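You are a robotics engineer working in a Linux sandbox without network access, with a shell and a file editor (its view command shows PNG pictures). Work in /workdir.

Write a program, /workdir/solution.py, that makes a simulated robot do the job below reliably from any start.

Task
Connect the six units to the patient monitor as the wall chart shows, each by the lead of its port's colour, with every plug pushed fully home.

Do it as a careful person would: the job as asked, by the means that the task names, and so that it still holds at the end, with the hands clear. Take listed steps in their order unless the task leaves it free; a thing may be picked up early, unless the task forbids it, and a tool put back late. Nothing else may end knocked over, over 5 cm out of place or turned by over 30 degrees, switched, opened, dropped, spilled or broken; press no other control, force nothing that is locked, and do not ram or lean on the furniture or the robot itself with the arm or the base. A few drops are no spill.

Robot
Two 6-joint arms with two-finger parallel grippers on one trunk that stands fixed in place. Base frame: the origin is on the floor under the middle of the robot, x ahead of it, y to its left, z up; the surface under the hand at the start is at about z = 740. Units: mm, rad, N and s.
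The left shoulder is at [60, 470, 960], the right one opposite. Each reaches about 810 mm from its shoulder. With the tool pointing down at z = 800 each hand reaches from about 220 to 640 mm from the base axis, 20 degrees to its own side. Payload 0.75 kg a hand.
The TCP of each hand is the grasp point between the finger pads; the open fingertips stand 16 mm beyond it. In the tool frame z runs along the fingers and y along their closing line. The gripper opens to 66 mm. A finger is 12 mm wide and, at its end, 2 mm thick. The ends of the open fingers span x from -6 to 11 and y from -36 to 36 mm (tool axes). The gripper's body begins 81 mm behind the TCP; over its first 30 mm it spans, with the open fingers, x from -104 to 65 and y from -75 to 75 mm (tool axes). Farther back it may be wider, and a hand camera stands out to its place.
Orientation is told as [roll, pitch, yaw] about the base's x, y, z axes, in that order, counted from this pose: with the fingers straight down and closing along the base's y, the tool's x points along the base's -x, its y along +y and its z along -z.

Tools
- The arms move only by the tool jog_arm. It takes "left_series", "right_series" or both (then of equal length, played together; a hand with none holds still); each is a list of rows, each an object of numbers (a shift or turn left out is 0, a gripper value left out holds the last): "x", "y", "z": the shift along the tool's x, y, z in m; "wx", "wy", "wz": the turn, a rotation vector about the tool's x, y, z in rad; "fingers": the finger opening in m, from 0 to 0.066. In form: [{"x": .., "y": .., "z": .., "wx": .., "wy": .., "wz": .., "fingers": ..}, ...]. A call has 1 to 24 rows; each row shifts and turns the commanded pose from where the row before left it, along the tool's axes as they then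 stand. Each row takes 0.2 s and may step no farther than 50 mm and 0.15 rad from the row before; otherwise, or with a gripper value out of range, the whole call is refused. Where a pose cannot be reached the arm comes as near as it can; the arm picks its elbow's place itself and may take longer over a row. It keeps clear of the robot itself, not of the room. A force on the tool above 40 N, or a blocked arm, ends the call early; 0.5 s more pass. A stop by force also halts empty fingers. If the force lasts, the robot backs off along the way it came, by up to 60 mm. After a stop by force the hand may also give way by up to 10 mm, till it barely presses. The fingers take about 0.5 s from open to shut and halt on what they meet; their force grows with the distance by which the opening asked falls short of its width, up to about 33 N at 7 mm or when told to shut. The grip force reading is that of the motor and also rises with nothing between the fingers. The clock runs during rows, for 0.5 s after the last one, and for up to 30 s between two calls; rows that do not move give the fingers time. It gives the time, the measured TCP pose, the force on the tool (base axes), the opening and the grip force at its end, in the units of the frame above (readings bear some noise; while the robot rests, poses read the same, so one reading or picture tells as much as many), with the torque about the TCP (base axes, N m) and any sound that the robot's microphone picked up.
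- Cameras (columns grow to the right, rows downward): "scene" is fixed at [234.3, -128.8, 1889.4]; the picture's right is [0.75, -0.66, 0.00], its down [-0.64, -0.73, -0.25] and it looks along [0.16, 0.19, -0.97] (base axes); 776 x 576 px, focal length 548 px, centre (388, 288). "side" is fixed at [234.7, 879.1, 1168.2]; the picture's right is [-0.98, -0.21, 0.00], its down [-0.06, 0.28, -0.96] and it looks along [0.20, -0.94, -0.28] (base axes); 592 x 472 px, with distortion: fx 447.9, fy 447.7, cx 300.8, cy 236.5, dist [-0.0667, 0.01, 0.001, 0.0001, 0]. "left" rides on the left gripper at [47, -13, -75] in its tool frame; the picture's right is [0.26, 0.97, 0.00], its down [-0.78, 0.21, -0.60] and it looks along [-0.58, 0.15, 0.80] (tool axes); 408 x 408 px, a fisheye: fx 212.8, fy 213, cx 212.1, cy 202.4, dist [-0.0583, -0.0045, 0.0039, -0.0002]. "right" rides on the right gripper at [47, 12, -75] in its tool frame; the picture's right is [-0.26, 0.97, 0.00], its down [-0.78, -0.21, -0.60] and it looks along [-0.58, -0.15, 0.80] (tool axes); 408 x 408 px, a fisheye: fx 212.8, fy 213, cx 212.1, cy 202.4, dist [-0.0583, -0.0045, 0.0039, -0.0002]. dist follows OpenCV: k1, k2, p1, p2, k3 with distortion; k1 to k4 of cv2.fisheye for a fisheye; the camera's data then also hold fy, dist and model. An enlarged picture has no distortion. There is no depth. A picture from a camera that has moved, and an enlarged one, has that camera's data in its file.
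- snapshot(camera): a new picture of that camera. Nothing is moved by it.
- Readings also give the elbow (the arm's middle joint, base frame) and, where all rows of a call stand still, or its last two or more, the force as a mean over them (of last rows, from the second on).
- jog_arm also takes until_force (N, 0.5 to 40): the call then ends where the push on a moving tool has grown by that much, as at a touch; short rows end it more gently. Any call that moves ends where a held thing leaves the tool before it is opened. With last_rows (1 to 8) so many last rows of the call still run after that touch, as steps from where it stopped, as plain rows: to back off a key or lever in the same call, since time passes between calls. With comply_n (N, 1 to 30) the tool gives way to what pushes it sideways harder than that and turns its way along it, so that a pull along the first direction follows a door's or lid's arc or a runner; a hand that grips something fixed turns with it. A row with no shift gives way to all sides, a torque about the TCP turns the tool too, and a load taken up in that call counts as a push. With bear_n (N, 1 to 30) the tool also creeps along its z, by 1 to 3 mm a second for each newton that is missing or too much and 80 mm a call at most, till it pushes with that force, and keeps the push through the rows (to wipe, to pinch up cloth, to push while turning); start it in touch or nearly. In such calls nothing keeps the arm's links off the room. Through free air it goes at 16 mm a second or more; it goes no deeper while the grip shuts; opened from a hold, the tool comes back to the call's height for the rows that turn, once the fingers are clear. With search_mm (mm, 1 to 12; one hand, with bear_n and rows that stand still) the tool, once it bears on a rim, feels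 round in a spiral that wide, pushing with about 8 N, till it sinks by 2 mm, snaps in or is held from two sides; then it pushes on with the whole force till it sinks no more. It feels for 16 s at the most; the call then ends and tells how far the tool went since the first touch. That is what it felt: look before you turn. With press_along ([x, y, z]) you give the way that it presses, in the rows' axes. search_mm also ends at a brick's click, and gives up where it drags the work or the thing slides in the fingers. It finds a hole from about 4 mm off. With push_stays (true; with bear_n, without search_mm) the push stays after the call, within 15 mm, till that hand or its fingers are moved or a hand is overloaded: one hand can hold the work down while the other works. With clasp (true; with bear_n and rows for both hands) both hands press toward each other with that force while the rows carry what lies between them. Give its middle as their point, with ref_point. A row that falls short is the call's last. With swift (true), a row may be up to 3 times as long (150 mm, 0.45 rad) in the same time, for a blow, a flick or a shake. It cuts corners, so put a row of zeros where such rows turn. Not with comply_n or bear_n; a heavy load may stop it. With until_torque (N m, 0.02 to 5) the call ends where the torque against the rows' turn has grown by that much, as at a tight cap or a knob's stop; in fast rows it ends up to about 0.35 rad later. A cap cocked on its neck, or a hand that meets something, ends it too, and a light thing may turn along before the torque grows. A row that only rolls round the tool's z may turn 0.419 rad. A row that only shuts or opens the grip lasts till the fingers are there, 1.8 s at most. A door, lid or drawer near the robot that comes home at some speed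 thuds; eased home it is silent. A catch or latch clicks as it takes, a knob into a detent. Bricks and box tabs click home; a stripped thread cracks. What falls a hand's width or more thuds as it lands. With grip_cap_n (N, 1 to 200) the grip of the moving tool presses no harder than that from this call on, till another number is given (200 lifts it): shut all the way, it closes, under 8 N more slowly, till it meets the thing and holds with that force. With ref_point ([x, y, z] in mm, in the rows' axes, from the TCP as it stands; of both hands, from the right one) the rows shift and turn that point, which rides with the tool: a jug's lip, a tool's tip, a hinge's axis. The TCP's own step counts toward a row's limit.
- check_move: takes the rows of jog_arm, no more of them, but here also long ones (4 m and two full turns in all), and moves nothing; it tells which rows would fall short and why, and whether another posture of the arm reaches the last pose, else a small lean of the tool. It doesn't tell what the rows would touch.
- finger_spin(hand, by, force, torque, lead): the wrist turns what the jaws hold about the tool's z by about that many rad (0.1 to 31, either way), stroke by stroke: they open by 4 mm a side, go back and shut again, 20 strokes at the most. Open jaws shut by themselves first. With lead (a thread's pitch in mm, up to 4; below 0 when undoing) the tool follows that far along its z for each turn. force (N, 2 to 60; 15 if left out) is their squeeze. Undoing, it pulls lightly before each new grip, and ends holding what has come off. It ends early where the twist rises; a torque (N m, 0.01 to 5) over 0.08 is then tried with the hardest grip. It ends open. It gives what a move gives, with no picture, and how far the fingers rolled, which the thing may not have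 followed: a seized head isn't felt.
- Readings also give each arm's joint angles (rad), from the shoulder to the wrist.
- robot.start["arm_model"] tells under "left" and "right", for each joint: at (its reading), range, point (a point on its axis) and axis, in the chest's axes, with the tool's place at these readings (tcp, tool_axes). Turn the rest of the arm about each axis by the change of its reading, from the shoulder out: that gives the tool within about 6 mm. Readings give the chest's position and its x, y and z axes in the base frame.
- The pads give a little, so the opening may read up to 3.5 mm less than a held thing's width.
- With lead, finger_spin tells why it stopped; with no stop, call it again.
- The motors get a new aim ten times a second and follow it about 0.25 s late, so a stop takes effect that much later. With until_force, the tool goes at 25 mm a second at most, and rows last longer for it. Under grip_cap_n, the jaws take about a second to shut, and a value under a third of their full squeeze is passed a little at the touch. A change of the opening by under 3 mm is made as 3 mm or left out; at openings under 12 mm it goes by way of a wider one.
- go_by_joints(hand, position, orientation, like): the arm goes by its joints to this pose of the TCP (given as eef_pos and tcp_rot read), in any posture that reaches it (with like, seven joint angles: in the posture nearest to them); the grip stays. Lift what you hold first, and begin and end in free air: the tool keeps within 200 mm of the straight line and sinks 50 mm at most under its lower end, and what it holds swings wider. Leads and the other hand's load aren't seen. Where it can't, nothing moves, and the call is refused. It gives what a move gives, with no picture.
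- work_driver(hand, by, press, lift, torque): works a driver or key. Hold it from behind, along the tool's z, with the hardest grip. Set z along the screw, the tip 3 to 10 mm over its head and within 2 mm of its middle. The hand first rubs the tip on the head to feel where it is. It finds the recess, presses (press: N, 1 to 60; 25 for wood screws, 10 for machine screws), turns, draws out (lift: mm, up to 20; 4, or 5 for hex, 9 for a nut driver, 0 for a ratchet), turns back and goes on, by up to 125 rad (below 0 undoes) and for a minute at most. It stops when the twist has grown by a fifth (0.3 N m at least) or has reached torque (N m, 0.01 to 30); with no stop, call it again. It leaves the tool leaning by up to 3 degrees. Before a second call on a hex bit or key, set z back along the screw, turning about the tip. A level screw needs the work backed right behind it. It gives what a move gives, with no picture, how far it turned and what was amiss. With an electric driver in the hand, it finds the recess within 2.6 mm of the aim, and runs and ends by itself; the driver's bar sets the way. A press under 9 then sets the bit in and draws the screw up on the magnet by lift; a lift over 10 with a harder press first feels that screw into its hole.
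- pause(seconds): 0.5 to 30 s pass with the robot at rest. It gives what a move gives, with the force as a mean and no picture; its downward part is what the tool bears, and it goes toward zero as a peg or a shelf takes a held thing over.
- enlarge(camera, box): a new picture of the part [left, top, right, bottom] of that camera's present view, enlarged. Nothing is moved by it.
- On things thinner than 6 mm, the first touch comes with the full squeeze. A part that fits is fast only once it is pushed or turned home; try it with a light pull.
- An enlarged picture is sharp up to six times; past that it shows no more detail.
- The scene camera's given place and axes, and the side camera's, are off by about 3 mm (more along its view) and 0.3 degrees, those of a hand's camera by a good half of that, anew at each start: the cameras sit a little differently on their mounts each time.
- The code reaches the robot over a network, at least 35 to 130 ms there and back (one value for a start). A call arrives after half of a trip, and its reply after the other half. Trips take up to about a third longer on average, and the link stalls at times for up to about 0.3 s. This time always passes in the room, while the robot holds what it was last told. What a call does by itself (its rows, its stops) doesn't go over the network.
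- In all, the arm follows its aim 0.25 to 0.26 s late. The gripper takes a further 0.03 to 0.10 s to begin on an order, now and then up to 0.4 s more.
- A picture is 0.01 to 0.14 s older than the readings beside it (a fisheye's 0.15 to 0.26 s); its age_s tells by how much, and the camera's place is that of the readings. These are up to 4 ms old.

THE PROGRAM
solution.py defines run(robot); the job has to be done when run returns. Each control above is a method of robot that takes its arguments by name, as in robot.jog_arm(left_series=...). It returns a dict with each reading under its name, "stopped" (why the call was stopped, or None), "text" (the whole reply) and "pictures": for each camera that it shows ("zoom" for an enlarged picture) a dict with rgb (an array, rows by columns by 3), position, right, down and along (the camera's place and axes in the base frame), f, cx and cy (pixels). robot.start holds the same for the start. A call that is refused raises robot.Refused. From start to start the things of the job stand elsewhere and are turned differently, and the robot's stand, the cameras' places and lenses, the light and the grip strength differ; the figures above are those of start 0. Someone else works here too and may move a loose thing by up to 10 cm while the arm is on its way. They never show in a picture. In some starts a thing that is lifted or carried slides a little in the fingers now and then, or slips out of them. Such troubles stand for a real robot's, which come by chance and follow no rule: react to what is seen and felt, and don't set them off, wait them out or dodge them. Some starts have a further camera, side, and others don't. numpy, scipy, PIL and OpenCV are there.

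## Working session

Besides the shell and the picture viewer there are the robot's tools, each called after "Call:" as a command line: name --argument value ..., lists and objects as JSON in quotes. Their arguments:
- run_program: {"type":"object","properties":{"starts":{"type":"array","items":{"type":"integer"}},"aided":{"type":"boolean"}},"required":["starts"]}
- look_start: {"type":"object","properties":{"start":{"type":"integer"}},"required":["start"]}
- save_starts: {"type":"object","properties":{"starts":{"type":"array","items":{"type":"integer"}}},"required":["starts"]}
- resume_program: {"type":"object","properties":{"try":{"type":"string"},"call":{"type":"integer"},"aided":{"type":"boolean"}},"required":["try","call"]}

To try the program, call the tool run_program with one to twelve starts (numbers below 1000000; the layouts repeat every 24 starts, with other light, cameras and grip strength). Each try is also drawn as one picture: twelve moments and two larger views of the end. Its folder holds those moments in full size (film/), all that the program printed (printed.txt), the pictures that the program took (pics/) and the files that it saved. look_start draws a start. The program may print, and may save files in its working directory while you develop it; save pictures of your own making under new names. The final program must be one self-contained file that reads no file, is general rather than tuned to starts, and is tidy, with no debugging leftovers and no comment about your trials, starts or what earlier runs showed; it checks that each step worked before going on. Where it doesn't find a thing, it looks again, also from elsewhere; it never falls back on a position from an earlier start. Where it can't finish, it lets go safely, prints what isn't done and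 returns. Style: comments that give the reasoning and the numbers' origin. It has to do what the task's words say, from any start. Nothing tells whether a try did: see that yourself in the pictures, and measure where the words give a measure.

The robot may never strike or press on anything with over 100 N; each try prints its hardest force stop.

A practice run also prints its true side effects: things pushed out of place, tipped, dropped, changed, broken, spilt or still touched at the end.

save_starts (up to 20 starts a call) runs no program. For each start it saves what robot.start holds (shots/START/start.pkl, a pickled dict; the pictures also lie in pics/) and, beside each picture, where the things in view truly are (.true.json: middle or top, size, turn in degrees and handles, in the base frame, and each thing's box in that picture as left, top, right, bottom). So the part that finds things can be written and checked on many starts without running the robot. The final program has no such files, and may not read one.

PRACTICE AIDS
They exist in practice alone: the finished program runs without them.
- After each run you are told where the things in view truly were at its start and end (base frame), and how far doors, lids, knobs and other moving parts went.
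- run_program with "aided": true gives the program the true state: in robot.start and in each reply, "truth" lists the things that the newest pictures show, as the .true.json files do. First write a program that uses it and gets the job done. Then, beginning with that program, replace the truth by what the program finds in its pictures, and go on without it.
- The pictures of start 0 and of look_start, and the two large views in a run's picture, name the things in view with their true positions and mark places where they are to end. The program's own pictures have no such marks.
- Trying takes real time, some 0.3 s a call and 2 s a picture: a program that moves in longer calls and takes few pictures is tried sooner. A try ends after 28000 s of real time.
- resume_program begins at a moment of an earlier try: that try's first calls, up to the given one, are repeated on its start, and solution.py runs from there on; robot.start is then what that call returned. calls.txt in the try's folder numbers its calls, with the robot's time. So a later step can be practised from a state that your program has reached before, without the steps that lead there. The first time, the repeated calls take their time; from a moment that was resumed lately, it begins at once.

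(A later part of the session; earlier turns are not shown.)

```bash
cd /workdir && sed -n 1,260p src/m6_ways.py
```

```text
from m5_scene import *

# ---------------------------------------------------------------- finding plugs, and ways to move them
RELEASE_OPENING = 28.  # clear of the neighbours on the monitor, 36 mm away
STANDOFF = 55.         # from this high over a plug the camera sees it clear of the fingers
LIFT = 18.             # clears other plugs; lifted higher, a short lead would draw its other plug in under the held one
OVER_CABLE = 5.        # fingertips this high pass over a lying cable
HIGH_GRIP = 6.5        # a plug rides up by about 3 mm when the hand pivots on it
PAD = np.array([5., 0, 8])  # the middle of what the pads touch of a plug, in the tool frame
HANG = 330.            # so far a short lead hangs down from one of its plugs
GAP = 25.              # between tip and device while the port is sighted
# The middle of a carry: mm away from the devices, mm up, and the share of the turn that is made by then.
DETOURS = (0, 0, .3), (0, 0, .5), (45, 5, .5), (45, 5, .9), (45, 5, .1), (0, 70, .5), (100, 30, .5)
# q: the posture over the plug; spot: where to set it down on the way, if at all; then: the grip that takes it on from
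# there, unless it is let go.
Way = collections.namedtuple('Way', 'arm grip q spot then', defaults=(None, None))


def fingertips(opening):
    return lattice((0, 10), (-opening / 2 - 2, opening / 2 + 2), [15.5])


def underside(plug):
    return plug[2, 3] - np.abs(plug[2, :3]) @ (BODY - 2) - 2


class Grip(collections.namedtuple('Grip', 'tilt flipped across clear')):
    """The hand leans back by tilt degrees, towards the cable or (flipped) the tip, and is rolled against the plug by
    across degrees. The fingertips stay clear mm over the table."""

    @property
    def width(self):
        return 2 * (np.abs(turn([np.radians(self.across), 0, 0])[1]) @ (BODY - 2) + 2)

    def leaning(self, plug):
        return rolled(plug, np.radians(self.across))

    def opening(self, plug):
        """With more than 6 mm to spare on each side, the fingers would gather up cables. A hand that leans aside opens
        less, as its lower finger meets the table, and one that has to stay over a cable slips in closely."""
        return self.width + (7 if self.clear >= OVER_CABLE else 12 if abs(self.leaning(plug)[2, 1]) < .12 else 9)

    def pose(self, plug, table):
        """The middle of the pads on the middle of the body, as far down on it as the table allows."""
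        leaning, tips = self.leaning(plug), fingertips(self.opening(plug))
        R = Rotation.from_euler('yz', [-self.tilt, 180 * self.flipped], degrees=True).as_matrix() @ DOWN
        tool = leaning @ frame(R, [-.8 - (R @ PAD)[0], 0, 1 - BODY[2] - (tips @ R.T)[:, 2].min()])
        lean = abs(leaning[2, 1])  # the lower finger rises as it shuts, and the upper one must not pass over the plug
        lowest = min(table, underside(plug)) + min(self.clear - 4.5 * lean, max(8 - 23 * lean, -2.5))
        return shifted(tool, max(0, lowest - apply(tool, tips)[:, 2].min()) * leaning[:3, 2] / leaning[2, 2])


def acrosses(colour, plug, to_port):
    """How to roll the hand against a plug: square to it if the hand then leans by 30 degrees at most, else over its
    corners. A keyed plug fits no port if held by its broad faces, onto which it rolls from 35 degrees on."""
    roll = np.degrees(roll_of(plug))
    options = [across for across in (0, 90, -90) if abs(roll + across) <= 30]
    if not options or abs(roll + options[0]) >= 12:
        leans = [0] if colour in ROUND else (45, 38, 30, 15, 0)[2 * (abs(roll) < 45):]
        options += [np.copysign(lean, roll) - roll for lean in leans if lean < abs(roll)]
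    return [across for across in options if abs(across) < 28 or colour in ROUND or not to_port]


def plugging_grips(colour, plug, name):
    """The hand stands 104 mm out towards the tall monitor, so it must lean back by 43 degrees there; from 48 degrees
    on its camera would touch the table. The units are low and allow a steeper hand."""
    return [Grip(tilt, False, across, 1) for across in acrosses(colour, plug, True)
            for tilt in ([45] if name == 'monitor' else (45, 35, 25))]


def shifting_grips(colour, plug, to_port=False):
    """Any grip will do for laying a plug elsewhere. Those that lean aside reach plugs close to the robot's stand."""
    options = acrosses(colour, plug, to_port)
    aside = [first + more for first in options[:1] for more in (-12, 12, -20, 20, -28, 28)
             if abs(np.degrees(roll_of(plug)) + first + more) < 33 and (colour in ROUND or abs(first + more) < 29 or not to_port)]
    leans = [*itertools.product(options, (20, 0, 45, -25)), *itertools.product(aside, (0, 30))]
    return [Grip(tilt, flipped, across, HIGH_GRIP) for across, tilt in leans for flipped in (False, True)[:2 - to_port]]


def off_pads(held):
    """How far the hand is rolled against a plug that it holds."""
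    pads = held[1, :3] * np.sign(np.cross(held[1, :3], -held[2, :3])[0])  # the way round that leaves the hand on top
    return np.arctan2(pads[2], pads[1])


def squared(held, most):
    """A held plug's frame, rolled towards the pads until it is at most so many rad off them."""
    return rolled(held, off_pads(held) - np.clip(off_pads(held), -most, most))


def for_port(colour, held):
    return squared(held, 0 if colour in ROUND else np.pi)


def plug_points(colour):
    return np.array([[BODY[0] + TIP[colour], 0, 0], [BODY[0], 9, -7], [BODY[0], -9, -7], [-BODY[0] - RELIEF, 0, -3]])


def depth_in(corners, T):
    """How far a place lies within the outline of some points, seen from above; below 0 outside."""
    return cv2.pointPolygonTest(cv2.convexHull(np.float32(corners)[:, :2].copy()), T[:2, 3].tolist(), True)


def swung(T, angle):
    return [T @ upright([0, 0, 0], side * angle) for side in (-1, 1)]


class Leads(Bench):
    """What is known of the plugs, and the ways in which they can be moved."""

    def __init__(self, robot):
        super().__init__(robot)
        self.survey = None  # the latest whole picture of the table
        self.loose = {colour: [] for colour in COLOURS}  # each lead's loose plugs, as last seen
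        self.rounds = collections.Counter()              # how often each lead has been tried since a plug went in

    def floor(self):
        """The bench's frame, at the height of a lying plug's middle."""
        return upright([*self.bench[:2, 3], self.table + BODY[2]], yaw_of(self.bench))

    def side(self, colour):
        return np.sign(self.devices[colour][1, 3] - self.bench[1, 3])

    def outward(self, colour, T):
        """How far a place lies from the monitor's middle, towards the side of a lead's unit."""
        return self.side(colour) * apply(inv(self.bench), T[:3, 3])[1]

    def heading(self, colour, plug):
        """How far a plug is turned from the ports. A lead starts out pointing to its unit's side, so a plug that points
        at the robot is taken to have come round by that side; turned on instead of back, it would twist its lead."""
        return self.side(colour) + wrap(yaw_of(plug) - yaw_of(self.bench) - self.side(colour))

    def arc(self, colour):
        """The corners of the area over which a connected lead hangs."""
        depth = 150 if colour in SHORT else 130
        return [apply(self.port(colour, name), [x, 0, 0]) for name in (colour, 'monitor') for x in (0, -depth)]

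    def arcs(self):
        return [self.arc(colour) for colour in self.colours if len(self.seats(colour)) == 2]

    def under_cables(self, P, width):
        """Whether points lie under the cable of a plug that is in: it stands out straight, in the air, for 110 mm."""
        return np.any([np.zeros(P.shape[:-1])] + [(np.abs(apply(inv(along(T, -40)), P)) < [55, width, 99]).all(-1)
                                                  for T in self.seats()], 0)

    def off_table(self, view, P):
        """Points that cannot show a loose plug: behind a device or a plug that is in, beyond the devices, past the
        table's ends, or under the robot's stand."""
        x, y, _ = np.moveaxis(apply(inv(self.floor()), P), -1, 0)
        return (self.hidden(view, P) | self.behind_seats(view, P) | (x > 40) | (np.abs(y) > 538)
                | (crosses_box(apply(STAND[0], view.eye), apply(STAND[0], P), [0, 0, 0], STAND[1]) < 1))

    def overlook(self, y, back=150):
        """Takes a whole picture from so far back of the ports; the steeper it is, the nearer to the robot it sees."""
        target = apply(self.floor(), [-60, np.clip(y, -450, 450), 0])
        self.survey = self.face(target, [-back - 30, -40, 300], [-back + 30, 40, 360]).view()

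    def spot_plugs(self, colour, fits):
        """Adds to fits the plugs that the survey hints at and an enlargement bears out, and takes the best of them
        for the lead's loose plugs. Gives how many of these are still missing or in doubt."""
        def sure():
            return [fit.pose for fit in fits if fit.share > .84]

        def new(T, others, gap):
            return len(others) < wanted and all(norm((T - other)[:2, 3]) > gap for other in others)

        wanted = 2 - len(self.seats(colour))
        middle = apply(self.floor(), [-190, apply(inv(self.floor()), self.survey.eye)[1], 0])
        for hint in find_shapes(self.survey, PLUG_SHAPE, colour, middle, 300, self.off_table):
            if new(hint, sure(), 25):
                view = self.busy.view(hint[:3, 3], 75)
                for guess in find_shapes(view, PLUG_SHAPE, colour, hint[:3, 3], 105, self.off_table)[:3]:
                    if new(guess, sure(), 15):
                        fit = fit_loose(view, colour, guess, self.off_table)
                        note('  fit', colour, fit.hits, '%.2f' % fit.share, eul(fit.pose).round().astype(int).tolist())  # DEV
                        if fit.share > .55 and fit.hits > 55 and new(fit.pose, sure(), 15):
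                            fits.append(fit)
        plugs = []
        for fit in sorted(fits, key=lambda fit: -fit.share):
            plugs += [fit.pose] * new(fit.pose, plugs, 15)
        self.loose[colour] = plugs or self.loose[colour]
        return wanted - len(sure())

    def locate(self, colour):
        """The lead's loose plugs; they are looked for where they were last seen, then all along the table."""
        floor, fits = self.floor(), []
        expected = np.mean([(inv(floor) @ T)[1, 3] for T in self.loose[colour] or [self.devices[colour]]])
        elsewhere = sorted((-420, -250, -80, 80, 250, 420), key=lambda y: abs(y - expected))
        for count, y in enumerate(2 * [expected] + elsewhere):
            self.overlook(y, (150, 60)[count % 2])
            if not self.spot_plugs(colour, fits) or count >= 2 and any(fit.share > .84 for fit in fits):
                break
        if not fits:
            raise Trouble(f'no loose {colour} plug was found')
        return self.loose[colour]

    def grasps(self, plug, grips, arms):
        """(way, the plug in the tool frame) wherever the open hand can go down on the plug."""
        plug = raised(plug, max(0, self.table - underside(plug)))
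        for grip, arm in itertools.product(grips, arms):
            tool = grip.pose(plug, self.table)
            for q in arm.postures(tool):
                free = self.free(arm, 0, opening=grip.opening(plug))
                path = abs(q[4]) > .15 and free(q[None])[0] and arm.follow(q, [raised(tool, STANDOFF)])
                if path and free(np.array(path)).all():
                    yield Way(arm, grip, path[-1]), inv(tool) @ plug

    def overhang(self, colour, plug):
        """How far a loose lead's loop, 150 mm behind its plug, would hang over the table's front edge, which runs
        280 mm or more before the monitor. From there it would pull the other plug down."""
        return max(0, -280 - apply(inv(self.floor()) @ plug, [-150, 0, 0])[0]) * (not self.seats(colour))

    def carry_path(self, arm, colour, q, held, goal, onward, leeway=0.):
        """Postures that take a held plug level and low to goal, from where it can go on to onward; or None.

        A lead's first plug, if it is bound for a unit and points that way, goes along the table before it turns in, so
        that its cable is not drawn across the second plug. No detour takes that one farther from the first than the two
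        ends of its way do.
        """
        ends = arm.postures(onward[-1] @ inv(held))
        room = self.free(arm, 0, opening=RELEASE_OPENING, leeway=leeway)
        if not ends or not room(np.array(ends)).any():
            return None
        start, floor = forward(arm.hand, q) @ held, self.floor()
        angle, points = self.heading(colour, goal) - self.heading(colour, start), apply(held, plug_points(colour))
        angles = [angle] * int(abs(angle) < 4.5) + [angle - 2 * np.pi * np.sign(angle)] * int(abs(angle) > 3.3)
        middle = (start + goal)[:3, 3] / 2
        detours = [(middle - away * floor[:3, 0] + [0, 0, up], share) for away, up, share in DETOURS]
        (x, y, _), (_, y_goal, _) = apply(inv(floor), np.array([start, goal])[:, :3, 3])
        if not self.seats(colour) and abs(y_goal) > MONITOR[1][1] and (y_goal - y) * (start[:3, 0] @ floor[:3, 1]) > 40:
            detours[:0] = [(apply(floor, [min(x + nearer, -80), y_goal, LIFT + 5]), share)
                           for share in (.4, .15, .8) for nearer in (30, 0, 70)]
        vias = []
        for angle in angles:
            vias += sorted((upright(point, yaw_of(start) + share * angle) for point, share in detours
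                            if max(share, 1 - share) * abs(angle) < 3), key=lambda via: self.overhang(colour, via))
        for via in vias:
            if any(norm(via[:3, 3] - T[:3, 3]) > max(180, *norm(np.array([start, goal])[:, :3, 3] - T[:3, 3])) + 10
                   for T in self.seats(colour)):
                continue
            path = arm.follow(q, [via @ inv(held), goal @ inv(held)])
            rest = path and arm.follow(path[-1], [T @ inv(held) for T in onward])
            if (rest and min(abs(q[4]) for q in rest) > (.12 if leeway else .2) and room(np.array(rest)).all()
                    and self.free(arm, 15, [q, path[-1]], 2 * BODY[1], points, leeway)(np.array(path)).all()):
                return path

    def approaches(self, arm, held, colour, name):
        """For carry_path: the plug's pose for the look at a port, and its poses from there until it is in. For the
        look it is held so high that the camera sees the plate below it, and a little aside, as its cable is.
        With a round tip, the hand may lean towards its shoulder, and so reach 100 mm farther across."""
        held = for_port(colour, held)
        reach, eye = BODY[0] + TIP[colour], apply(inv(held), arm.mount[:3, 3])
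        rise = PLATE[1] / 2 + 5 + BODY[2] + (eye[2] + BODY[2]) * (BODY[0] + reach + GAP) / max(40, -eye[0] - BODY[0])
        for roll in np.radians((0, 15, 30, 45) if colour in ROUND else [0]):
            port = rolled(self.port(colour, name), -arm.side * roll)
            yield (held, along(port, -reach - GAP, -6 * np.sign(eye[1]), min(rise, 95)),
                   [along(port, -reach - GAP), along(port, -BODY[0])])

    def landing(self, colour, held, spot):
        """For carry_path: the poses that set a plug down on a spot, with plug and fingertips just off the table.
```

```bash
cd /workdir && sed -n 260,490p src/m6_ways.py
```

```text
        """For carry_path: the poses that set a plug down on a spot, with plug and fingertips just off the table.
        A keyed plug that is held by its broad faces is leant over, as it falls flat from 36 degrees on; to either
        side by turns, since its cable's twist may be against it."""
        lean = .8 * (-1) ** self.rounds[colour] * (colour not in ROUND)
        carried = squared(held, .4) if abs(off_pads(held)) < 1 else rolled(squared(held, 0), lean)
        tool = spot @ inv(carried)
        lowest = min(underside(tool @ held), apply(tool, fingertips(RELEASE_OPENING))[:, 2].min())
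        spot = raised(spot, self.table + 1.5 - lowest)
        return carried, raised(spot, LIFT), [spot]

    def ways_in(self, colour, plug, name, arms, leans=2):
        """(cost, way) for the ways that take a plug to a port in one go."""
        for way, held in self.grasps(plug, plugging_grips(colour, plug, name), arms):
            for lean, approach in zip(range(leans), self.approaches(way.arm, held, colour, name)):
                path = self.carry_path(way.arm, colour, way.q, *approach)
                if path:
                    # Short ways are best, a square grip, and a well bent wrist at both ends, where it must be exact.
                    yield (np.abs(np.diff([way.q] + path, axis=0)).sum() + 15 * max(0, .45 - abs(way.q[4]))
                           + 25 * max(0, .45 - abs(path[-1][4])) - .05 * way.grip.tilt + 2 * (way.q[4] < 0) + 3 * lean
                           + 5 * acrosses(colour, plug, True).index(way.grip.across)), way
                    break

    def spots(self, colour, plug, name):
        """Places on the open table for a plug, bare and near ones first; with each, where the plug would come to rest
        if it were let go, or None if it would spring round.

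        A lead is a springy U. It turns its plug by 0.3 degrees for each mm that the plug is moved aside, or back along
        the U, until it trails behind it. It takes back nearly all of any other turn, and a quarter of the way.
        """
        floor, port, heading = self.floor(), self.port(colour, name)[:3, 3], self.heading(colour, plug)
        x, y, _ = np.clip(apply(inv(floor), plug[:3, 3]), [-230, -480, 0], [-40, 480, 0])
        spots = [floor @ upright([x + dx, y + dy, 0], heading + yaw)
                 for dx, dy, yaw in lattice(np.r_[-150:121:30], np.r_[-570:571:30], np.radians(np.r_[-180:180:20]))
                 if -231 < x + dx < -39 and abs(y + dy) < 481 and abs(wrap(heading + yaw)) < 2]
        for seat in self.seats(colour):  # the lead is known to span its two ports, and to reach to where it is
            span = max(190, norm(seat[:3, 3] - port), norm((seat - plug)[:3, 3]) + 5)
            spots = [T for T in spots if norm((T - seat)[:3, 3]) < span]
        moves = np.array([(T - plug)[:3, 3] * [1, 1, 0] for T in spots])
        ahead, aside, _ = (moves @ level(plug)[:3, :3]).T
        natural = .005 * (aside + np.minimum(ahead, 0) * np.sign(heading) * (not self.seats(colour)))
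        trailing = np.arctan2(aside * np.sign(natural), ahead) % (2 * np.pi) + .01
        natural = trailing * np.tanh(natural / trailing)
        strains = wrap(np.array([yaw_of(T) for T in spots]) - yaw_of(floor)) - heading - natural
        zones = np.array([apply(T, lattice(np.r_[-25:36:3], np.r_[-21:22:3], [-3])) for T in spots])
        vacated = (np.abs(apply(inv(along(level(plug), -15)), zones)) < [35, 14, 99]).all(-1)
        costs = (2500 * (self.survey.clutter(zones, colour) * ~vacated).mean(1) + .6 * norm(moves) + 70 * np.abs(strains)
                 + .3 * norm(plug[:3, 3] + moves - port) + [4 * self.overhang(colour, T) for T in spots])
        costs += 300 * self.under_cables(plug[:3, 3] + moves, 25)
        for arc, back in itertools.product(self.arcs(), (0, 40)):  # springing back, it would slip under that lead
            costs += 100 * ramp(np.array([depth_in(arc, along(T, -back)) for T in spots]), -25, 15)
        for twin in self.loose[colour]:
            beside = (twin - plug)[:3, 3] * [1, 1, 0]
            if norm(beside) > 15:  # neither onto the other plug, nor across its strand
                costs += 10 * np.maximum(0, 42 - norm(moves - beside))
                costs += 2 * np.maximum(0, moves @ unit(beside)) * (norm(beside) < 90)
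        kept = 1 - np.minimum(.25, 55 / (norm(moves) + 1))
        rests = [upright(plug[:3, 3] + share * move, yaw_of(plug) + share * angle + .15 * strain)
                 if abs(strain) < .45 else None for share, move, angle, strain in zip(kept, moves, natural, strains)]
        return [(spots[i], rests[i]) for i in np.argsort(costs)]

    def holds(self, plug, grips, arms):
        """(way, the plug in the tool frame, the posture with the plug just lifted) for each arm's best grips."""
        grasps = [grasp for arm in arms for grasp in itertools.islice(self.grasps(plug, grips, [arm]), 8)]
        return [(way, held, nearest(way.arm.hand, raised(forward(way.arm.hand, way.q), LIFT - STANDOFF), way.q))
                for way, held in sorted(grasps, key=lambda grasp: grips.index(grasp[0].grip))]

    def way_to(self, colour, holds, spot):
        """The first of the holds by which the spot can be reached, or None."""
        return next((way._replace(spot=spot) for way, held, lifted in holds
                     if self.carry_path(way.arm, colour, lifted, *self.landing(colour, held, spot))), None)

    def takers(self, colour, name):
        """The arms that can put a plug into a port."""
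        plug = self.floor()
        squares = [inv(grip.pose(plug, self.table)) @ plug for grip in plugging_grips(colour, plug, name)]
        return [arm for arm in self.arms if any(
            self.carry_path(arm, colour, q, held, goal, onward) for square in squares
            for held, goal, onward in itertools.islice(self.approaches(arm, square, colour, name), 2)
            for q in arm.postures(goal @ inv(held)))]

    def way_by_pivot(self, colour, plug, name, holds=None, beyond=-np.inf):
        """A way to a spot where the hand pivots on the plug into a grip that takes it to its port; or None. The spot
        lies at least beyond mm out on the lead's side."""
        takers = self.takers(colour, name)
        holds = holds or self.holds(plug, shifting_grips(colour, plug, True), takers)
        takers = [arm for arm in takers if any(way.arm is arm for way, _, _ in holds)]
        for spot in [T for T, _ in self.spots(colour, plug, name) if self.outward(colour, T) > beyond] if takers else ():
            arms = [arm for arm in takers if all(any(self.ways_in(colour, T, name, [arm])) for T in swung(spot, .06))]
            onward = sorted(self.ways_in(colour, spot, name, arms), key=lambda option: option[0])
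            for way, held, lifted in holds if onward else ():
                path = self.carry_path(way.arm, colour, lifted, *self.landing(colour, held, spot))
                for _, then in onward if path else ():
                    pivot = then.arm is way.arm and way.arm.follow(
                        path[-1], [then.grip.pose(spot, self.table), forward(way.arm.hand, then.q)])
                    if (pivot and norm(pivot[-1] - then.q) < .1 and min(abs(q[4]) for q in pivot) > .15
                            and self.free(way.arm, 0, opening=RELEASE_OPENING)(np.array(pivot)).all()):
                        return way._replace(spot=spot, then=then.grip)
        return None

    def way_by_release(self, colour, plug, name, holds=None, least=0):
        """A way to a spot, least mm off or more, where the plug is let go, and where an arm that reaches its port can
        take it even if it swings by 25 degrees; or None. An arm that could grip it already, and yet found no way, is
        the last choice."""
        takers = self.takers(colour, name)
        if not holds:
            holds = self.holds(plug, shifting_grips(colour, plug), self.arms)
            takers = [arm for arm in takers if all(way.arm is not arm or way.grip.flipped for way, _, _ in holds)] or takers
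        grips = [Grip(tilt, False, 0, HIGH_GRIP) for tilt in (20, 0, 45)]
        for spot, rest in self.spots(colour, plug, name) if holds else ():
            if (rest is not None and norm((spot - plug)[:2, 3]) >= least
                    and all(any(self.grasps(T, grips, takers)) for T in swung(rest, .44) + [rest, spot])
                    and (way := self.way_to(colour, holds, spot))):
                return way
        return None

    def way(self, colour, plug, name):
        """The way that disturbs the lead least: straight in, else with a new grip on the way, else with the hand
        leaning far over, else by letting the plug go where a hand can take it better. One that keeps rolling onto its
        side is taken ever farther, so that its lead falls into another shape."""
        def way_in(leans):
            return min(self.ways_in(colour, plug, name, self.arms, leans), key=lambda option: option[0], default=[None])[-1]

        return (way_in(2) or self.way_by_pivot(colour, plug, name) or way_in(4)
                or self.way_by_release(colour, plug, name, least=min(40 + 40 * self.rounds[colour], 160))
                or self.way_by_release(colour, plug, name, least=40))

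    def runs_into_unit(self, colour):
        """Whether a lead's plugs point so that its loop must lie on top of a unit."""
        points = np.reshape([apply(T, lattice(np.r_[-40:-191:-10], [0], [0])) for T in self.loose[colour]], (-1, 3))
        return any((np.abs(apply(inv(along(self.devices[name], 70)), points))[:, :2] < [40, HALF_WIDTH + 10]).all(1).any()
                   for name in self.colours)

    def way_off(self, colour):
        """(plug, way) that draws a loop off a unit: the nearer plug goes towards the robot and turns along the table."""
        plug = min(self.loose[colour], key=lambda T: T[:3, 3] @ self.bench[:3, 0])
        holds, spots = self.holds(plug, shifting_grips(colour, plug), self.arms), self.spots(colour, plug, colour)
        for gain, (spot, _) in itertools.product((100, 70, 40), spots):
            x, y, _ = (spot - plug)[:3, 3] @ self.bench[:3, :3]
            if (x < -gain and abs(y) < 65 and abs(self.heading(colour, spot)) < 1.6
                    and (way := self.way_to(colour, holds, spot))):
                return plug, way
        raise Trouble(f'the {colour} lead cannot be drawn off the unit that it lies on')

    def linked_plugs(self, colour):
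        """A short lead's plugs, if it is linked with another loop: that crosses over one strand only, and so the lead
        is seen in two pieces, each with a plug (of 1000 points). The plug of the longer, upper piece comes first."""
        plugs = self.locate(colour)
        middle = np.mean([apply(level(T), [-60, 0, -3]) for T in plugs], 0)
        view = self.face(middle, [-130, -40, 190], [-60, 40, 240]).view(middle, 100)
        P = middle + lattice(*2 * [np.linspace(-110, 110, 320)], [0]).reshape(320, 320, 3)
        seen = view.inside(view.project(P)) & ~view.behind_fingers(view.project(P))
        lead = seen & (view.cover(P, colour) > .4)
        count, pieces = cv2.connectedComponents(np.uint8(lead | ~seen))
        sizes = np.bincount(pieces[lead], minlength=count)
        note('pieces', colour, sorted(sizes.tolist())[::-1][:4])  # DEV
        own = [sizes[pieces[norm((P - T[:3, 3])[..., :2]) < 6]].max(initial=0) for T in plugs]
        linked = (sizes > 700).sum() == (sizes > 180).sum() == 2 and len(set(own)) == len(own)
        return [plugs[i] for i in np.argsort(own)[::-1]] * int(linked)

    def path_aloft(self, arm, colour, q, held, spot):
        """Postures that lift a plug over its lead's bend until the lead hangs 100 mm clear, and then take it to a spot
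        on a quarter circle round the lower plug, so that this tips over where it has touched down; or None. High up,
        the hand has to lean away from its shoulder."""
        held, goal, _ = self.landing(colour, held, spot)
        start = forward(arm.hand, q) @ held
        x, y, _ = apply(inv(self.floor()) @ start, [-100, 0, 0])
        heading = (self.heading(colour, start) + self.heading(colour, goal)) / 2
        poses = [self.floor() @ upright([np.clip(x, -200, -130), y, HANG + 100], heading), along(goal, -HANG, 0, HANG + 70)]
        poses += [along(goal, HANG * (np.sin(angle) - 1), 0, (HANG - 30) * np.cos(angle))
                  for angle in np.linspace(0, np.pi / 2, 7)]
        for lean in np.array([.4, .8, 1.2]) / HANG:
            turns = [lean * (T - goal)[2, 3] * unit(np.cross(T[:3, 3] - SHOULDER[arm.hand], [0, 0, 1])) for T in poses]
            path = arm.follow(q, [frame(turn(v) @ T[:3, :3], T[:3, 3]) @ inv(held) for v, T in zip(turns, poses)])
            if (path and min(abs(q[4]) for q in path) > .2
                    and self.free(arm, 15, [q, path[-1]], 2 * BODY[1])(np.array(path)).all()):
                return path

    def way_aloft(self, colour, plugs):
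        """(plug, way, path) that lays a short lead out along the table, with both plugs on bare places, and that way
        round in which its bend opens towards the ports."""
        def cost(spot):
            zones = apply(spot, lattice(np.r_[-24:37:4, 20 - HANG:140 - HANG:6], np.r_[-36:37:4], [-3]))
            return 3000 * self.survey.clutter(zones, colour).mean() + abs(self.outward(colour, along(spot, -130)) - 90)

        side = self.side(colour)
        self.overlook(60 * side)
        for plug, twin in zip(plugs, plugs[::-1]):
            towards = side if twin is plug else -np.sign(apply(inv(level(plug)), twin[:3, 3])[1])
            spots = [self.floor() @ upright([x, side * y + towards * 130, 0], towards * np.pi / 2)
                     for x, y in lattice(np.r_[-150:-89:20], np.r_[-80:181:20])]
            holds = self.holds(plug, [grip for grip in shifting_grips(colour, plug) if abs(grip.across) < 21], self.arms)
            for spot, (way, held, lifted) in itertools.product(sorted(spots, key=cost), holds):
                landing = self.landing(colour, held, spot)
                path = way.arm.postures(spot @ inv(held)) and self.path_aloft(way.arm, colour, lifted, held, spot)
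                if path and self.carry_path(way.arm, colour, path[-1], *landing):
                    return plug, way._replace(spot=spot), path
        raise Trouble(f'the {colour} lead cannot be lifted clear')

    def strands(self, colour, point):
        """Poses along the stretches of a lead's cable that lie on bare table within some 250 mm of a point."""
        floor, strands = raised(self.floor(), 2.5 - BODY[2]), []
        y = np.clip(apply(inv(floor), point)[1], -330, 330)
        for dy in (0, -170, 170):
            self.overlook(y + dy)
            for middle in apply(floor, lattice((-90, -250), [y + dy], [0])):
                view = self.busy.view(middle, 90)
                strands += [raised(T, BODY[2] - 2.5) for T in find_shapes(view, CABLE_SHAPE, colour, middle, 105, self.off_table)
                            if view.clutter(apply(T, lattice(np.r_[-12:13:3], np.r_[-15:-5:2, 7:16:2], [0]))).mean() < .2]
        self.overlook(y)
        return strands

    def way_by_cable(self, colour, plug, strands):
        """(strand, way) to draw a plug onto the open table by its cable; a cable can pull it, but hardly push it."""
        floor, seats = self.floor(), self.seats(colour)
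        moves = lattice(np.r_[-120:241:20], np.r_[-160:161:20], [0]) @ floor[:3, :3].T
        x, y, _ = apply(inv(floor), plug[:3, 3] + moves).T
        zones = moves[:, None] + apply(level(plug), lattice(np.r_[-36:37:4], np.r_[-36:37:4], [-3]))
        costs = (1500 * self.survey.clutter(zones, colour).mean(1) + .3 * norm(moves) + 9 * np.maximum(0, 60 - norm(moves))
                 + 3 * np.maximum(0, np.abs(x + 135) - 35) + 3 * np.maximum(0, np.abs(y) - 400)
                 + 300 * self.under_cables(plug[:3, 3] + moves, 30) + self.rng.uniform(0, 60, len(moves)))
        for strand in sorted(strands, key=lambda T: norm((T - along(plug, -55))[:2, 3]))[:25]:
            holds = self.holds(strand, [grip._replace(clear=1.5) for grip in shifting_grips(colour, strand)], self.arms)
            pushes = np.maximum(0, moves @ unit((plug - strand)[:3, 3]))
            for move in moves[np.argsort(costs + 2 * pushes)[:40 * bool(holds)]]:
                spot = shifted(strand, move)
                if (all(norm((spot - T)[:3, 3]) < max(120, norm((strand - T)[:3, 3]) + 5) for T in seats)
                        and (way := self.way_to(colour, holds, spot))):
                    return strand, way
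        raise Trouble(f'the {colour} lead cannot be taken by its cable')
```

```bash
cd /workdir && cat src/m4_room.py src/m5_scene.py
```

```text
from m3_arm import *

# ---------------------------------------------------------------- keeping clear
def box(T, low, high, margin):
    """An obstacle: the box from low to high in the frame T, to be cleared by margin."""
    low, high = np.array(low, float), np.array(high, float)
    return inv(along(T, *(low + high) / 2)), (high - low) / 2, margin


def shell(low, high, spacing=24):
    """Points on the faces of a box."""
    grid = np.array(list(itertools.product(*(np.linspace(a, b, int((b - a) / spacing) + 2) for a, b in zip(low, high)))))
    return grid[(np.isclose(grid, low) | np.isclose(grid, high)).any(1)]


# The hand in the tool frame, from side views of it: sections through a finger (z, the two ends in x, thickness),
# and the finger rail, the motor, the camera, and the housing that stands out on the other side.
FINGER_SECTIONS = np.array([[16, 0, 10, 2], [0, -5, 13, 9], [-18, -12, 17, 17], [-37, -20, 24, 26], [-48, -27, 30, 29],
                            [-76, -20, 20, 29]], float)
HAND_POINTS = np.vstack([shell([-20, -79, -105], [20, 79, -75]), shell([-36, -32, -150], [33, 32, -90]),
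                         shell([44, -25, -92], [66, 25, -72]),
                         [[x, y, z] for y in (-25, 0, 25)
                          for x, z in ((-102, -94), (-113, -116), (-73, -137), (-66, -112), (-84, -103), (-93, -128))]])
ARM_RADIUS = 36.


def hand_points(opening):
    z = np.r_[16:-40:-9, -48, -62]
    near, far, thick = (np.interp(-z, -FINGER_SECTIONS[:, 0], column) for column in FINGER_SECTIONS[:, 1:].T)
    fingers = [np.c_[x, side * (opening / 2 + y), z] for x in (near, far) for y in (0 * thick, thick) for side in (-1, 1)]
    return np.vstack(fingers + [HAND_POINTS])


def clearance(arm, qs, boxes, opening, held=None, share=1):
    """For each posture, how many mm the arm (and a held plug's points) keeps beyond a share of the boxes' margins."""
    joints, _, R, tcp = links(arm.hand, np.atleast_2d(qs))
    local = hand_points(opening) if held is None else np.vstack([hand_points(opening), held])
    hand = local @ R.transpose(0, 2, 1) + tcp[:, None]
    elbow, wrist = joints[:, 2:3], joints[:, 3:4]
    limbs = np.hstack([elbow + np.linspace(0, 1, 8)[:, None] * (wrist - elbow), wrist + 35 * R[:, None, :, 2]])
    points = np.hstack([hand, limbs])
    radii = np.r_[np.zeros(len(local)), np.full(limbs.shape[1], ARM_RADIUS)]
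    # The hand must also stay off its own upper arm.
    upper = elbow - SHOULDER[arm.hand]
    lever = hand - SHOULDER[arm.hand]
    foot = np.clip((lever * upper).sum(-1) / (UPPER @ UPPER), 0, 1)
    least = norm(lever - foot[..., None] * upper).min(1) - 75
    middle = (points.min((0, 1)) + points.max((0, 1))) / 2
    extent = np.ptp(points, axis=(0, 1)) / 2 + ARM_RADIUS
    for into, half, margin in boxes:
        if (np.abs(apply(into, middle)) - np.abs(into[:3, :3]) @ extent - half).max() < margin + 30:
            beyond = np.abs(apply(into, points)) - half
            distance = norm(np.maximum(beyond, 0)) + np.minimum(beyond.max(-1), 0)
            least = np.minimum(least, (distance - radii).min(1) - share * margin)
    return np.minimum(least, 30)


def plan(start, goal, free, rng, tries=150):
    """A joint path from start to goal whose postures all pass free(); None if none is found.

    Two random trees grow towards each other (RRT-connect); the path is then straightened.
    """
    def open_way(a, b):
        qs = np.linspace(a, b, int(norm((b - a) * [3, 3, 3, 1, 1.5, 1]) / .07) + 2)[1:]
        return free(qs[::-4]).all() and free(qs).all()

    if open_way(start, goal):
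        return [goal]
    trees = [[start]], [[goal]]
    for i in range(tries):
        grown, other = trees[i % 2], trees[1 - i % 2]
        # Raising the arm is what mostly helps, so the samples lean that way.
        aim = start + rng.uniform(-.1, 1.1) * (goal - start) + rng.normal([0, -.3, -.05, 0, 0, 0], [.2, .25, .25, .4, .4, .4])
        branch = min(grown, key=lambda path: norm(path[-1] - aim))
        aim = branch[-1] + (aim - branch[-1]) * min(1, rng.uniform(.2, 1.5) / norm(aim - branch[-1]))
        if not open_way(branch[-1], aim):
            continue
        grown.append(branch + [aim])
        for rest in sorted(other, key=lambda path: norm(path[-1] - aim))[:2]:
            if open_way(aim, rest[-1]):
                path = (grown[-1] + rest[::-1])[::-1 if i % 2 else 1]
                route, at = [], 0
                while at < len(path) - 1:
                    at = next(k for k in range(len(path) - 1, at, -1) if k == at + 1 or open_way(path[at], path[k]))
                    route.append(path[at])
                return route
    return None


# ---------------------------------------------------------------- calibration
class Calibration:
    """Finds the joints' zero errors, the cameras' mounts, the table's height and the devices' places together.

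    The readings are degrees off, but by constant errors of the joints. Every sighting of an upright device
    whose port lies at a known height constrains these errors, and a least-squares fit over all sightings
    leaves about 0.5 mm.
    """
    # Doubt before any sighting: waist, shoulder, elbow and the three wrist joints, then the camera's mount.
    ARM_DOUBT = np.array([.03, .012, .012, .08, .05, .08, 2.5, 2.5, 2.5, .004, .004, .004])

    def __init__(self, arms):
        self.arms, self.sightings, self.devices, self.table = arms, [], {}, TABLE
        self.cov = spread(*np.tile(self.ARM_DOUBT, len(arms)), 2.)

    def slopes(self, name, arm, q):
        """How the device's pose as seen from posture q changes with each unknown."""
        T, tool = self.devices[name], forward(arm.hand, q)
        first = 12 * len(self.arms)
        a, d = 12 * self.arms.index(arm), first + 1 + 3 * list(self.devices).index(name)
        J = np.zeros((6, first + 1 + 3 * len(self.devices)))
        J[:, a:a + 6] = -adjoint(inv(T) @ tool) @ jacobian(arm.hand, q)
        J[:, a + 6:a + 12] = -adjoint(inv(T) @ tool @ arm.mount)
        J[2, first] = J[0, d] = J[1, d + 1] = J[5, d + 2] = 1
        return J

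    def doubt(self, name, arm, q):
        J = self.slopes(name, arm, q)
        return J @ self.cov @ J.T

    def add(self, name, fit):
        self.sightings.append((name, fit.view, inv(fit.view.pose) @ fit.pose, *fit.evidence()))
        self.devices.setdefault(name, fit.pose)
        first, count = 12 * len(self.arms), len(self.devices)
        prior = np.r_[np.tile(self.ARM_DOUBT, len(self.arms)), 2., np.tile([300, 300, 1], count)] ** -2.
        for _ in range(4):
            for key, T in self.devices.items():
                self.devices[key] = upright([*T[:2, 3], self.table + PORT_HEIGHT], yaw_of(T))
            known = np.concatenate([np.r_[arm.offsets, offset(arm.given_mount, arm.mount)] for arm in self.arms])
            H, g = np.diag(prior), -prior * np.r_[known, self.table - TABLE, np.zeros(3 * count)]
            for key, view, seen, info, pull in self.sightings:
                view.place()
                J = self.slopes(key, view.arm, view.readings + view.arm.offsets)
                miss = offset(seen, inv(view.pose) @ self.devices[key])
                H, g = H + J.T @ info @ J, g + J.T @ (pull - info @ miss)
            step = np.linalg.solve(H, g)
            for arm, change in zip(self.arms, step[:first].reshape(-1, 12)):
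                arm.offsets, arm.mount = arm.offsets + change[:6], nudge(arm.mount, change[6:])
            self.table += step[first]
            for key, (x, y, yaw) in zip(list(self.devices), step[first + 1:].reshape(-1, 3)):
                self.devices[key] = nudge(self.devices[key], np.array([x, y, step[first], 0, 0, yaw]))
        self.cov = np.linalg.inv(H)
from m4_room import *

# ---------------------------------------------------------------- the bench
STAND = box(np.eye(4), [-400, -610, 0], [182, 610, 834], 8)  # the slab that carries the arms
OPEN = 66.
UNIT_PLACES = np.r_[-130:140:3.], np.r_[-620:-140:3., 140:620:3.]  # where units are looked for, beside the monitor
MONITOR = [0, -121, -40], [112, 121, 172]  # its corners, from the middle of its ports
DEPTH, HALF_WIDTH = 110., 34.  # of a unit
TOP = {'red': 116, 'blue': 92, 'yellow': 116, 'orange': 88, 'green': 66, 'black': 66}  # over the port, with cuff or button
PARK = np.array([0., -.45, 1.75, 0., 1.5, 0.])               # drawn back, clear of the bench and of the other arm


def label(name):
    return name if name == 'monitor' else name + ' unit'


def sight_pose(arm, eye, target, towards, roll):
    """The tool pose that puts the camera at eye and the target in the direction towards (tool axes)."""
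    line = unit(target - eye)
    level = unit(np.cross([0, 0, 1], line))
    R = turn(roll * line) @ Rotation.align_vectors([line, level], [unit(towards), [0, 1, 0]], [1e4, 1])[0].as_matrix()
    return frame(R, eye - R @ arm.mount[:3, 3])


def cables_before(view, device):
    """The colours that cross the upper part of a unit's face. Black cannot be told from its lettering."""
    P = apply(device, lattice([0], np.r_[-40:41], np.r_[18:61]).reshape(81, -1, 3))
    seen = view.inside(view.project(P)) & ~view.behind_fingers(view.project(P))
    return {colour for colour in HUE if cv2.erode(np.float32(view.cover(P, colour) * seen), np.ones((3, 3))).sum() > 15}


def is_port(view, colour, plate):
    """The side of a plug can pass for a plate; a true one has a plug before it, or shows all its edges and its hole."""
    if view.cover(apply(plate, lattice((-24, -19, -14), (-5, 0, 5), [0])), colour, .75).mean() > .4:
        return True
    filled = view.cover(apply(plate, lattice([0], (-1, 0, 1), (-1, 0, 1))), colour).mean() > .7 and colour != 'black'
    return not filled and Fit(view, plate, spread(1, 1, .5, .003, .003, .02), device_model(colour)).share > .85


class Bench:
    """What is known of the monitor and the units, and moves that keep clear of them."""

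    def __init__(self, robot):
        self.arms = [Arm(robot, hand) for hand in SHOULDER]
        self.calibration = Calibration(self.arms)
        self.devices = self.calibration.devices
        self.rng = np.random.default_rng(1)
        self.colours = []    # of the units, once they have been looked for
        self.busy = None     # the arm that is out over the bench
        self.home = set()    # (colour, device) of the plugs that are in
        self.draped = set()  # the leads whose loops lie on a unit
        self.backed = None   # the monitor's pose once it stands against the rail

    @property
    def table(self):
        return self.calibration.table

    @property
    def bench(self):
        """The frame along which rail and wall run."""
        return self.devices['monitor'] if self.backed is None else self.backed

    def port(self, colour, name):
        return along(self.devices[name], 0, ROW[colour] if name == 'monitor' else 0)

    def seats(self, colour=None):
        """Poses of the plugs that are in."""
        return [along(self.port(*key), -BODY[0]) for key in sorted(self.home) if colour in (None, key[0])]

    def obstacles(self, margin):
        boxes = [STAND, box(np.eye(4), [-100, -900, 0], [1200, 900, self.table - 4], margin)]
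        if 'monitor' not in self.devices:
            return boxes + [box(np.eye(4), [440, -900, 0], [1200, 900, 960], margin)]
        boxes += [box(self.devices['monitor'], *MONITOR, margin), box(self.bench, [130, -900, -40], [400, 900, 900], 0)]
        boxes += [box(T, [-30, -9, -7], BODY, min(margin, 12)) for T in self.seats()]
        if self.colours:
            return boxes + [box(self.devices[c], [0, -35, -40], [112, 35, TOP[c]], margin) for c in self.colours]
        return boxes + [box(self.bench, [-50, -700, -40], [200, 700, 112], margin)]

    def hidden(self, view, P):
        """Whether a device stands between the camera and the points."""
        covered = np.zeros(P.shape[:-1], bool)
        for name, T in self.devices.items():
            centre, half = ([57, 0, 65], [55, 120, 105]) if name == 'monitor' else ([57, 0, 10], [55, 34, 50])
            covered |= crosses_box(apply(inv(T), view.eye), apply(inv(T), P), centre, half) < 1
        return covered

    def behind_seats(self, view, P):
        covered = np.zeros(P.shape[:-1], bool)
        for T in self.seats():
            covered |= crosses_box(apply(inv(T), view.eye), apply(inv(T), P), [0, 0, 0], BODY + 2) < 1
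        return covered

    def free(self, arm, margin, ends=(), opening=None, held=None, leeway=0.):
        """A test of postures. The margin shrinks towards the ends of a move, which may lie close to things; a move
        that begins in touch with something may go no deeper."""
        boxes, opening, tcps = self.obstacles(margin), opening or arm.opening, [links(arm.hand, q)[3] for q in ends]
        if ends:
            leeway = max(leeway, 1 - clearance(arm, ends[0], boxes, opening, held, 0)[0])

        def test(qs):
            share = np.min([np.ones(len(qs))] + [norm(links(arm.hand, qs)[3] - tcp) / 150 for tcp in tcps], 0)
            return arm.within(qs, .03) & (clearance(arm, qs, boxes, opening, held, share) > -leeway)
        return test

    def travel(self, arm, q, margin=25, opening=None):
        self.use(arm)
        for margin in (margin, margin / 3):
            route = plan(arm.q, q, self.free(arm, margin, [arm.q, q], min(arm.opening, opening or OPEN)), self.rng)
            if route:
                return arm.swing(route, rest=3, fingers=opening)
        raise Trouble(f'no free way for the {arm.hand} arm')

    def use(self, arm):
        """One arm at a time is out over the bench."""
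        if self.busy not in (None, arm):
            self.travel(self.busy, PARK)
        self.busy = arm

    def arms_for(self, point):
        """The arm on the point's side first; near the middle, the one that is out already."""
        return sorted(self.arms, key=lambda arm: -arm.side * point[1] - 200 * (arm is self.busy))

    def viewpoints(self, arm, target, low, high, count, margin, roll=.3):
        """Postures from which the camera, somewhere in the box low to high, sees the target past the fingers."""
        options = []
        for _ in range(count):
            towards = np.array([5, 0, 16]) - arm.mount[:3, 3] + self.rng.uniform([0, -12, 0], [18, 12, 0])
            T = sight_pose(arm, self.rng.uniform(low, high), target, towards, self.rng.uniform(-roll, roll))
            options += [q for q in arm.postures(T) if abs(q[4]) > .25]
        options = np.reshape(options, (-1, 6))
        return options[self.free(arm, margin, opening=OPEN)(options)] if len(options) else options

    def calibrate(self, arm, wanted=7):
        """Sights the monitor from the postures that tell most about the arm's errors."""
        count = 0
        for aside in np.resize([0, 110, -110, 200, -200], 2 * wanted):
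            if count < 2:
                target = apply(self.devices['monitor'], [0, 0, 50]) if self.devices else np.array([520., aside, 820])
                options = self.viewpoints(arm, target, [170, -120, 960], [260, 120, 1060], 20, 70)
                q = min(options, key=lambda q: norm(q - arm.q) - 3 * np.sign(q[4]))
            else:
                monitor = self.devices['monitor']
                target = apply(monitor, [0, 0, 55])
                options = self.viewpoints(arm, target, target + [-330, -230, 30], target + [-170, 230, 220], 80, 50, 1.)
                precision = np.linalg.inv(spread(.7, .7, .7, .003, .003, .003))
                q = max(options, key=lambda q: np.linalg.slogdet(
                    np.eye(6) + precision @ self.calibration.doubt('monitor', arm, q))[1] - .1 * norm(q - arm.q))
            self.travel(arm, q, 45)
            view = arm.view(target, 170 if count == 0 else 135)
            guess = find_row(view, self.table + PORT_HEIGHT)
            if guess is None:
                note('no row')  # DEV
                continue
            view.balance(apply(guess, lattice([0], np.r_[-100:101:4], np.r_[18:42:4])), 1 / (count + 1))
            fit = Fit(view, guess, spread(8, 4, 4, .07, .07, .07), device_model('monitor'))
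            note(arm.hand, q, fit.hits, '%.2f' % fit.share, eul(fit.pose))  # DEV
            if fit.share > .7 and fit.hits > 200:
                self.calibration.add('monitor', fit)
                note('     ', np.degrees(arm.offsets), eul(self.devices['monitor']), self.table)  # DEV
                count += 1
                if count == wanted:
                    return
        if count < 4:
            raise Trouble('the monitor was not found')

    def face(self, target, low, high):
        """Turns a camera on a target, by the nearest free posture that has it in a box relative to the target. What
        lies close before a shoulder can only be seen more steeply."""
        for nearer, count, arm in itertools.product((1, .7, .4), (30, 200), self.arms_for(target)):
            options = self.viewpoints(arm, target, *target + np.multiply([low, high], [nearer, 1, 1]), count, 30)
            if len(options):
                self.travel(arm, min(options, key=lambda q: norm(q - arm.q) - 3 * np.sign(q[4])), opening=OPEN)
                return arm
        raise Trouble('the cameras find no place to look from')

    def find_units(self, side):
        """Looks along one side of the monitor, further views following only while a unit is missing. A shadow can pass
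        for the black plate, so that has to show in a second, nearer view too."""
        def fit_plate(view, colour, guess):
            fit = Fit(view, guess, spread(3, 3, 1, .004, .004, .2), device_model(colour))
            note(colour, fit.hits, '%.2f' % fit.share, eul(inv(monitor) @ fit.pose))  # DEV
            return fit if fit.share > .7 and fit.hits > 55 else None

        monitor = self.devices['monitor']
        for y, x in ((240, -250), (370, -250), (170, -170), (300, -170), (450, -220), (540, -250), (280, -300)):
            if sum((T[1, 3] - monitor[1, 3]) * side > 100 for T in self.devices.values()) == 3:
                return
            target = apply(monitor, [-15, side * y, 0])
            view = self.face(target, [x - 30, -60, 150], [x + 30, 60, 200]).view(target, 125)
            for colour in sorted(set(COLOURS) - set(self.devices), reverse=True):
                guess = find_plate(view, monitor, colour, *UNIT_PLACES, self.port(colour, 'monitor'))
                if guess is None or any(abs((T - guess)[:3, 3] @ monitor[:3, 1]) < 50 for T in self.devices.values()):
                    continue
                fit = fit_plate(view, colour, guess)
                if fit and colour == 'black':
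                    target = apply(monitor, np.minimum(apply(inv(monitor), guess[:3, 3]), [0, np.inf, 0]))
                    arm = self.face(target, [-200, -40, 110], [-150, 40, 200])
                    fit = fit_plate(arm.view(guess[:3, 3], 70), colour, fit.pose)
                if fit:
                    self.calibration.add(colour, fit)
                    self.draped |= cables_before(view, fit.pose)

    def guesses(self, view, colour, name, reach):
        """Rough poses of a device within reach of where it was. A lead can swing a unit round, and its plug then shows
        best which way it faces."""
        def near_other(view, P):
            return norm((P - other[:3, 3])[..., :2]) < 40

        port, guesses = self.port(colour, name), []
        other = self.devices.get(colour, np.eye(4)) if name == 'monitor' else self.port(colour, 'monitor')
        for yaw in (0, .6, -.6, 1.1, -1.1) if reach > 60 and name != 'monitor' else [0]:
            found = find_plate(view, port @ upright([0, 0, 0], yaw), colour, np.r_[-reach:reach:3.], np.r_[-reach:reach:1.5], other)
            guesses += [] if found is None else [found @ inv(port) @ self.devices[name]]
        if name == 'monitor':
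            row = find_row(view, self.table + PORT_HEIGHT)
            turned = [nudge(T, np.r_[yaw * ROW[colour], 0, 0, 0, 0, yaw]) for T in guesses for yaw in (.2, -.2, .4, -.4)]
            return [self.devices[name]] + guesses + [row] * (row is not None) + turned * (reach > 60)
        if (colour, name) in self.home:
            for hint in find_shapes(view, PLUG_SHAPE, colour, port[:3, 3], reach + 40, near_other)[:2]:
                plug = fit_loose(view, colour, hint, near_other).pose
                if abs((plug - port)[2, 3]) < 10:
                    guesses.append(along(upright(view.on_level(view.project(plug[:3, 3]), port[2, 3]), yaw_of(plug)), BODY[0]))
        return guesses

    def sight(self, view, colour, name, reach, hidden):
        """Whether the view shows a device within reach of where it was; if so, the device is placed anew."""
        before, yaws = self.devices[name], (.01, .06, .2) if name == 'monitor' else (.08, .3)
        for guess, yaw in itertools.product(self.guesses(view, colour, name, reach), yaws):
            self.devices[name] = guess  # with the plugs that hide part of it
            fit = Fit(view, guess, spread(4, 2.5, 1, .003, .003, yaw), device_model(name), hidden)
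            note('port', name, fit.hits, '%.2f' % fit.share, eul(inv(before) @ fit.pose))  # DEV
            if fit.hits > 40 and fit.share > .62 and ((name, name) not in self.home or is_port(view, colour, fit.pose)):
                self.devices[name] = level(fit.pose)
                return True
        self.devices[name] = before
        return False

    def find_device(self, colour, name, aside=0):
        """Looks for a device where it was, then more widely and from elsewhere."""
        target = self.port(colour, name)[:3, 3]
        for reach, back, side in ((45, 150, aside), (120, 230, 0), (150, 220, 120), (150, 220, -120)):
            view = self.face(target, [-back - 40, side - 35, 150], [-back, side + 35, 200]).view(target, reach + 20)
            if self.sight(view, colour, name, reach, self.behind_seats):
                return view
        raise Trouble(f'the {colour} port of the {label(name)} was not found')

    def skew(self, name):
        return wrap(yaw_of(self.devices[name]) - yaw_of(self.bench))

    def slack(self, name):
        """How far a device stands before the rail; all are equally deep. A unit may bear on it by one corner."""
        corners = lattice([DEPTH], np.array([-1, 1]) * (MONITOR[1][1] if name == 'monitor' else HALF_WIDTH), [0])
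        gaps = DEPTH - apply(inv(self.bench) @ self.devices[name], corners)[:, 0]
        return gaps.max() if name == 'monitor' else gaps.min()

    def fingertips_before(self, line, opening):
        """Brings a hand's fingertips before a device's face, ready to push along a line."""
        options = []
        for (rank, arm), tilt in itertools.product(enumerate(self.arms_for(line[:3, 3])), np.radians([45, 55, 35])):
            nose = frame((turn([0, -tilt, 0]) @ DOWN).T, [0, 0, 15.5])  # between the fingertips' front corners
            for q in arm.postures(along(line, -30) @ inv(nose)):
                path = arm.follow(q, [along(line, -8) @ inv(nose)])
                if path and self.free(arm, 3, opening=opening)(np.array(path)).all():
                    cost = norm(q - arm.q) + 25 * max(0, .4 - abs(q[4])) + 8 * abs(tilt - np.pi / 4) + 4 * rank
                    options.append((cost + 20 * (not arm.follow(q, [along(line, 45) @ inv(nose)])), arm, nose, q))
        if not options:
            raise Trouble('a device that stands off the rail cannot be reached')
        _, arm, nose, q = min(options, key=lambda option: option[0])
        self.travel(arm, q, opening=opening)
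        push = Push(arm, nose, line)
        push.line_up((16, 9, 2))
        return push

    def back_up_monitor(self):
        """Slides the monitor against the rail: pushed at an outer port it turns away at 14 N, and a plug takes up to
        25. Its ends are pushed by turns; each push brings the other end forward by a third as much."""
        ahead = np.median([yaw_of(T) for T in self.devices.values()])
        side = 1 if yaw_of(self.devices['monitor']) > ahead else -1
        for count in range(7):
            line = along(self.devices['monitor'], 0, 72 * side, 20)  # above the plugs
            push, force = self.fingertips_before(line, 18), 11
            while force < 21 and norm(push.arm.force) < 30 and push.tip[0] < 35:
                made = push.step(2, force)
                force += 3 if made < 1.5 else -1.5 * (made > 5)  # at speed it would strike the rail
            made = max(0, push.tip[0])
            note('backed monitor', push.tip.round(1))  # DEV
            push.withdraw(40)
            if made > 2:  # it turns about a point some 135 mm from the push
                self.devices['monitor'] = along(line @ upright([made, 0, 0], -side * made / 135), 0, -72 * side, -20)
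                self.find_device('blue', 'monitor')
            if count and made < 6:
                return
            side = -side

    def back_up(self, colour):
        """Slides a unit straight back until the rail holds it: it gives way to 2 N."""
        height = 13 * ((colour, colour) in self.home)  # just above its plug
        push = self.fingertips_before(raised(self.devices[colour], height), 30)
        while push.tip[0] < 130 and (push.step(8, 3) > 3 or push.step(2.5, 7) > 1.2):
            pass
        self.devices[colour] = along(push.line, max(0, push.tip[0] - 1), 0, -height)
        note('backed', colour, push.tip, 'slack %.0f' % self.slack(colour))  # DEV
        push.withdraw(40)

    def settle(self, colour, name):
        """Finds a device anew, and backs it up if a lead has drawn it off the rail."""
        self.find_device(colour, name)
        if name == 'monitor' and self.slack(name) > 15:
            self.back_up_monitor()
        elif name != 'monitor' and self.slack(name) > (25 if (colour, name) in self.home else 8):
            self.back_up(name)
```

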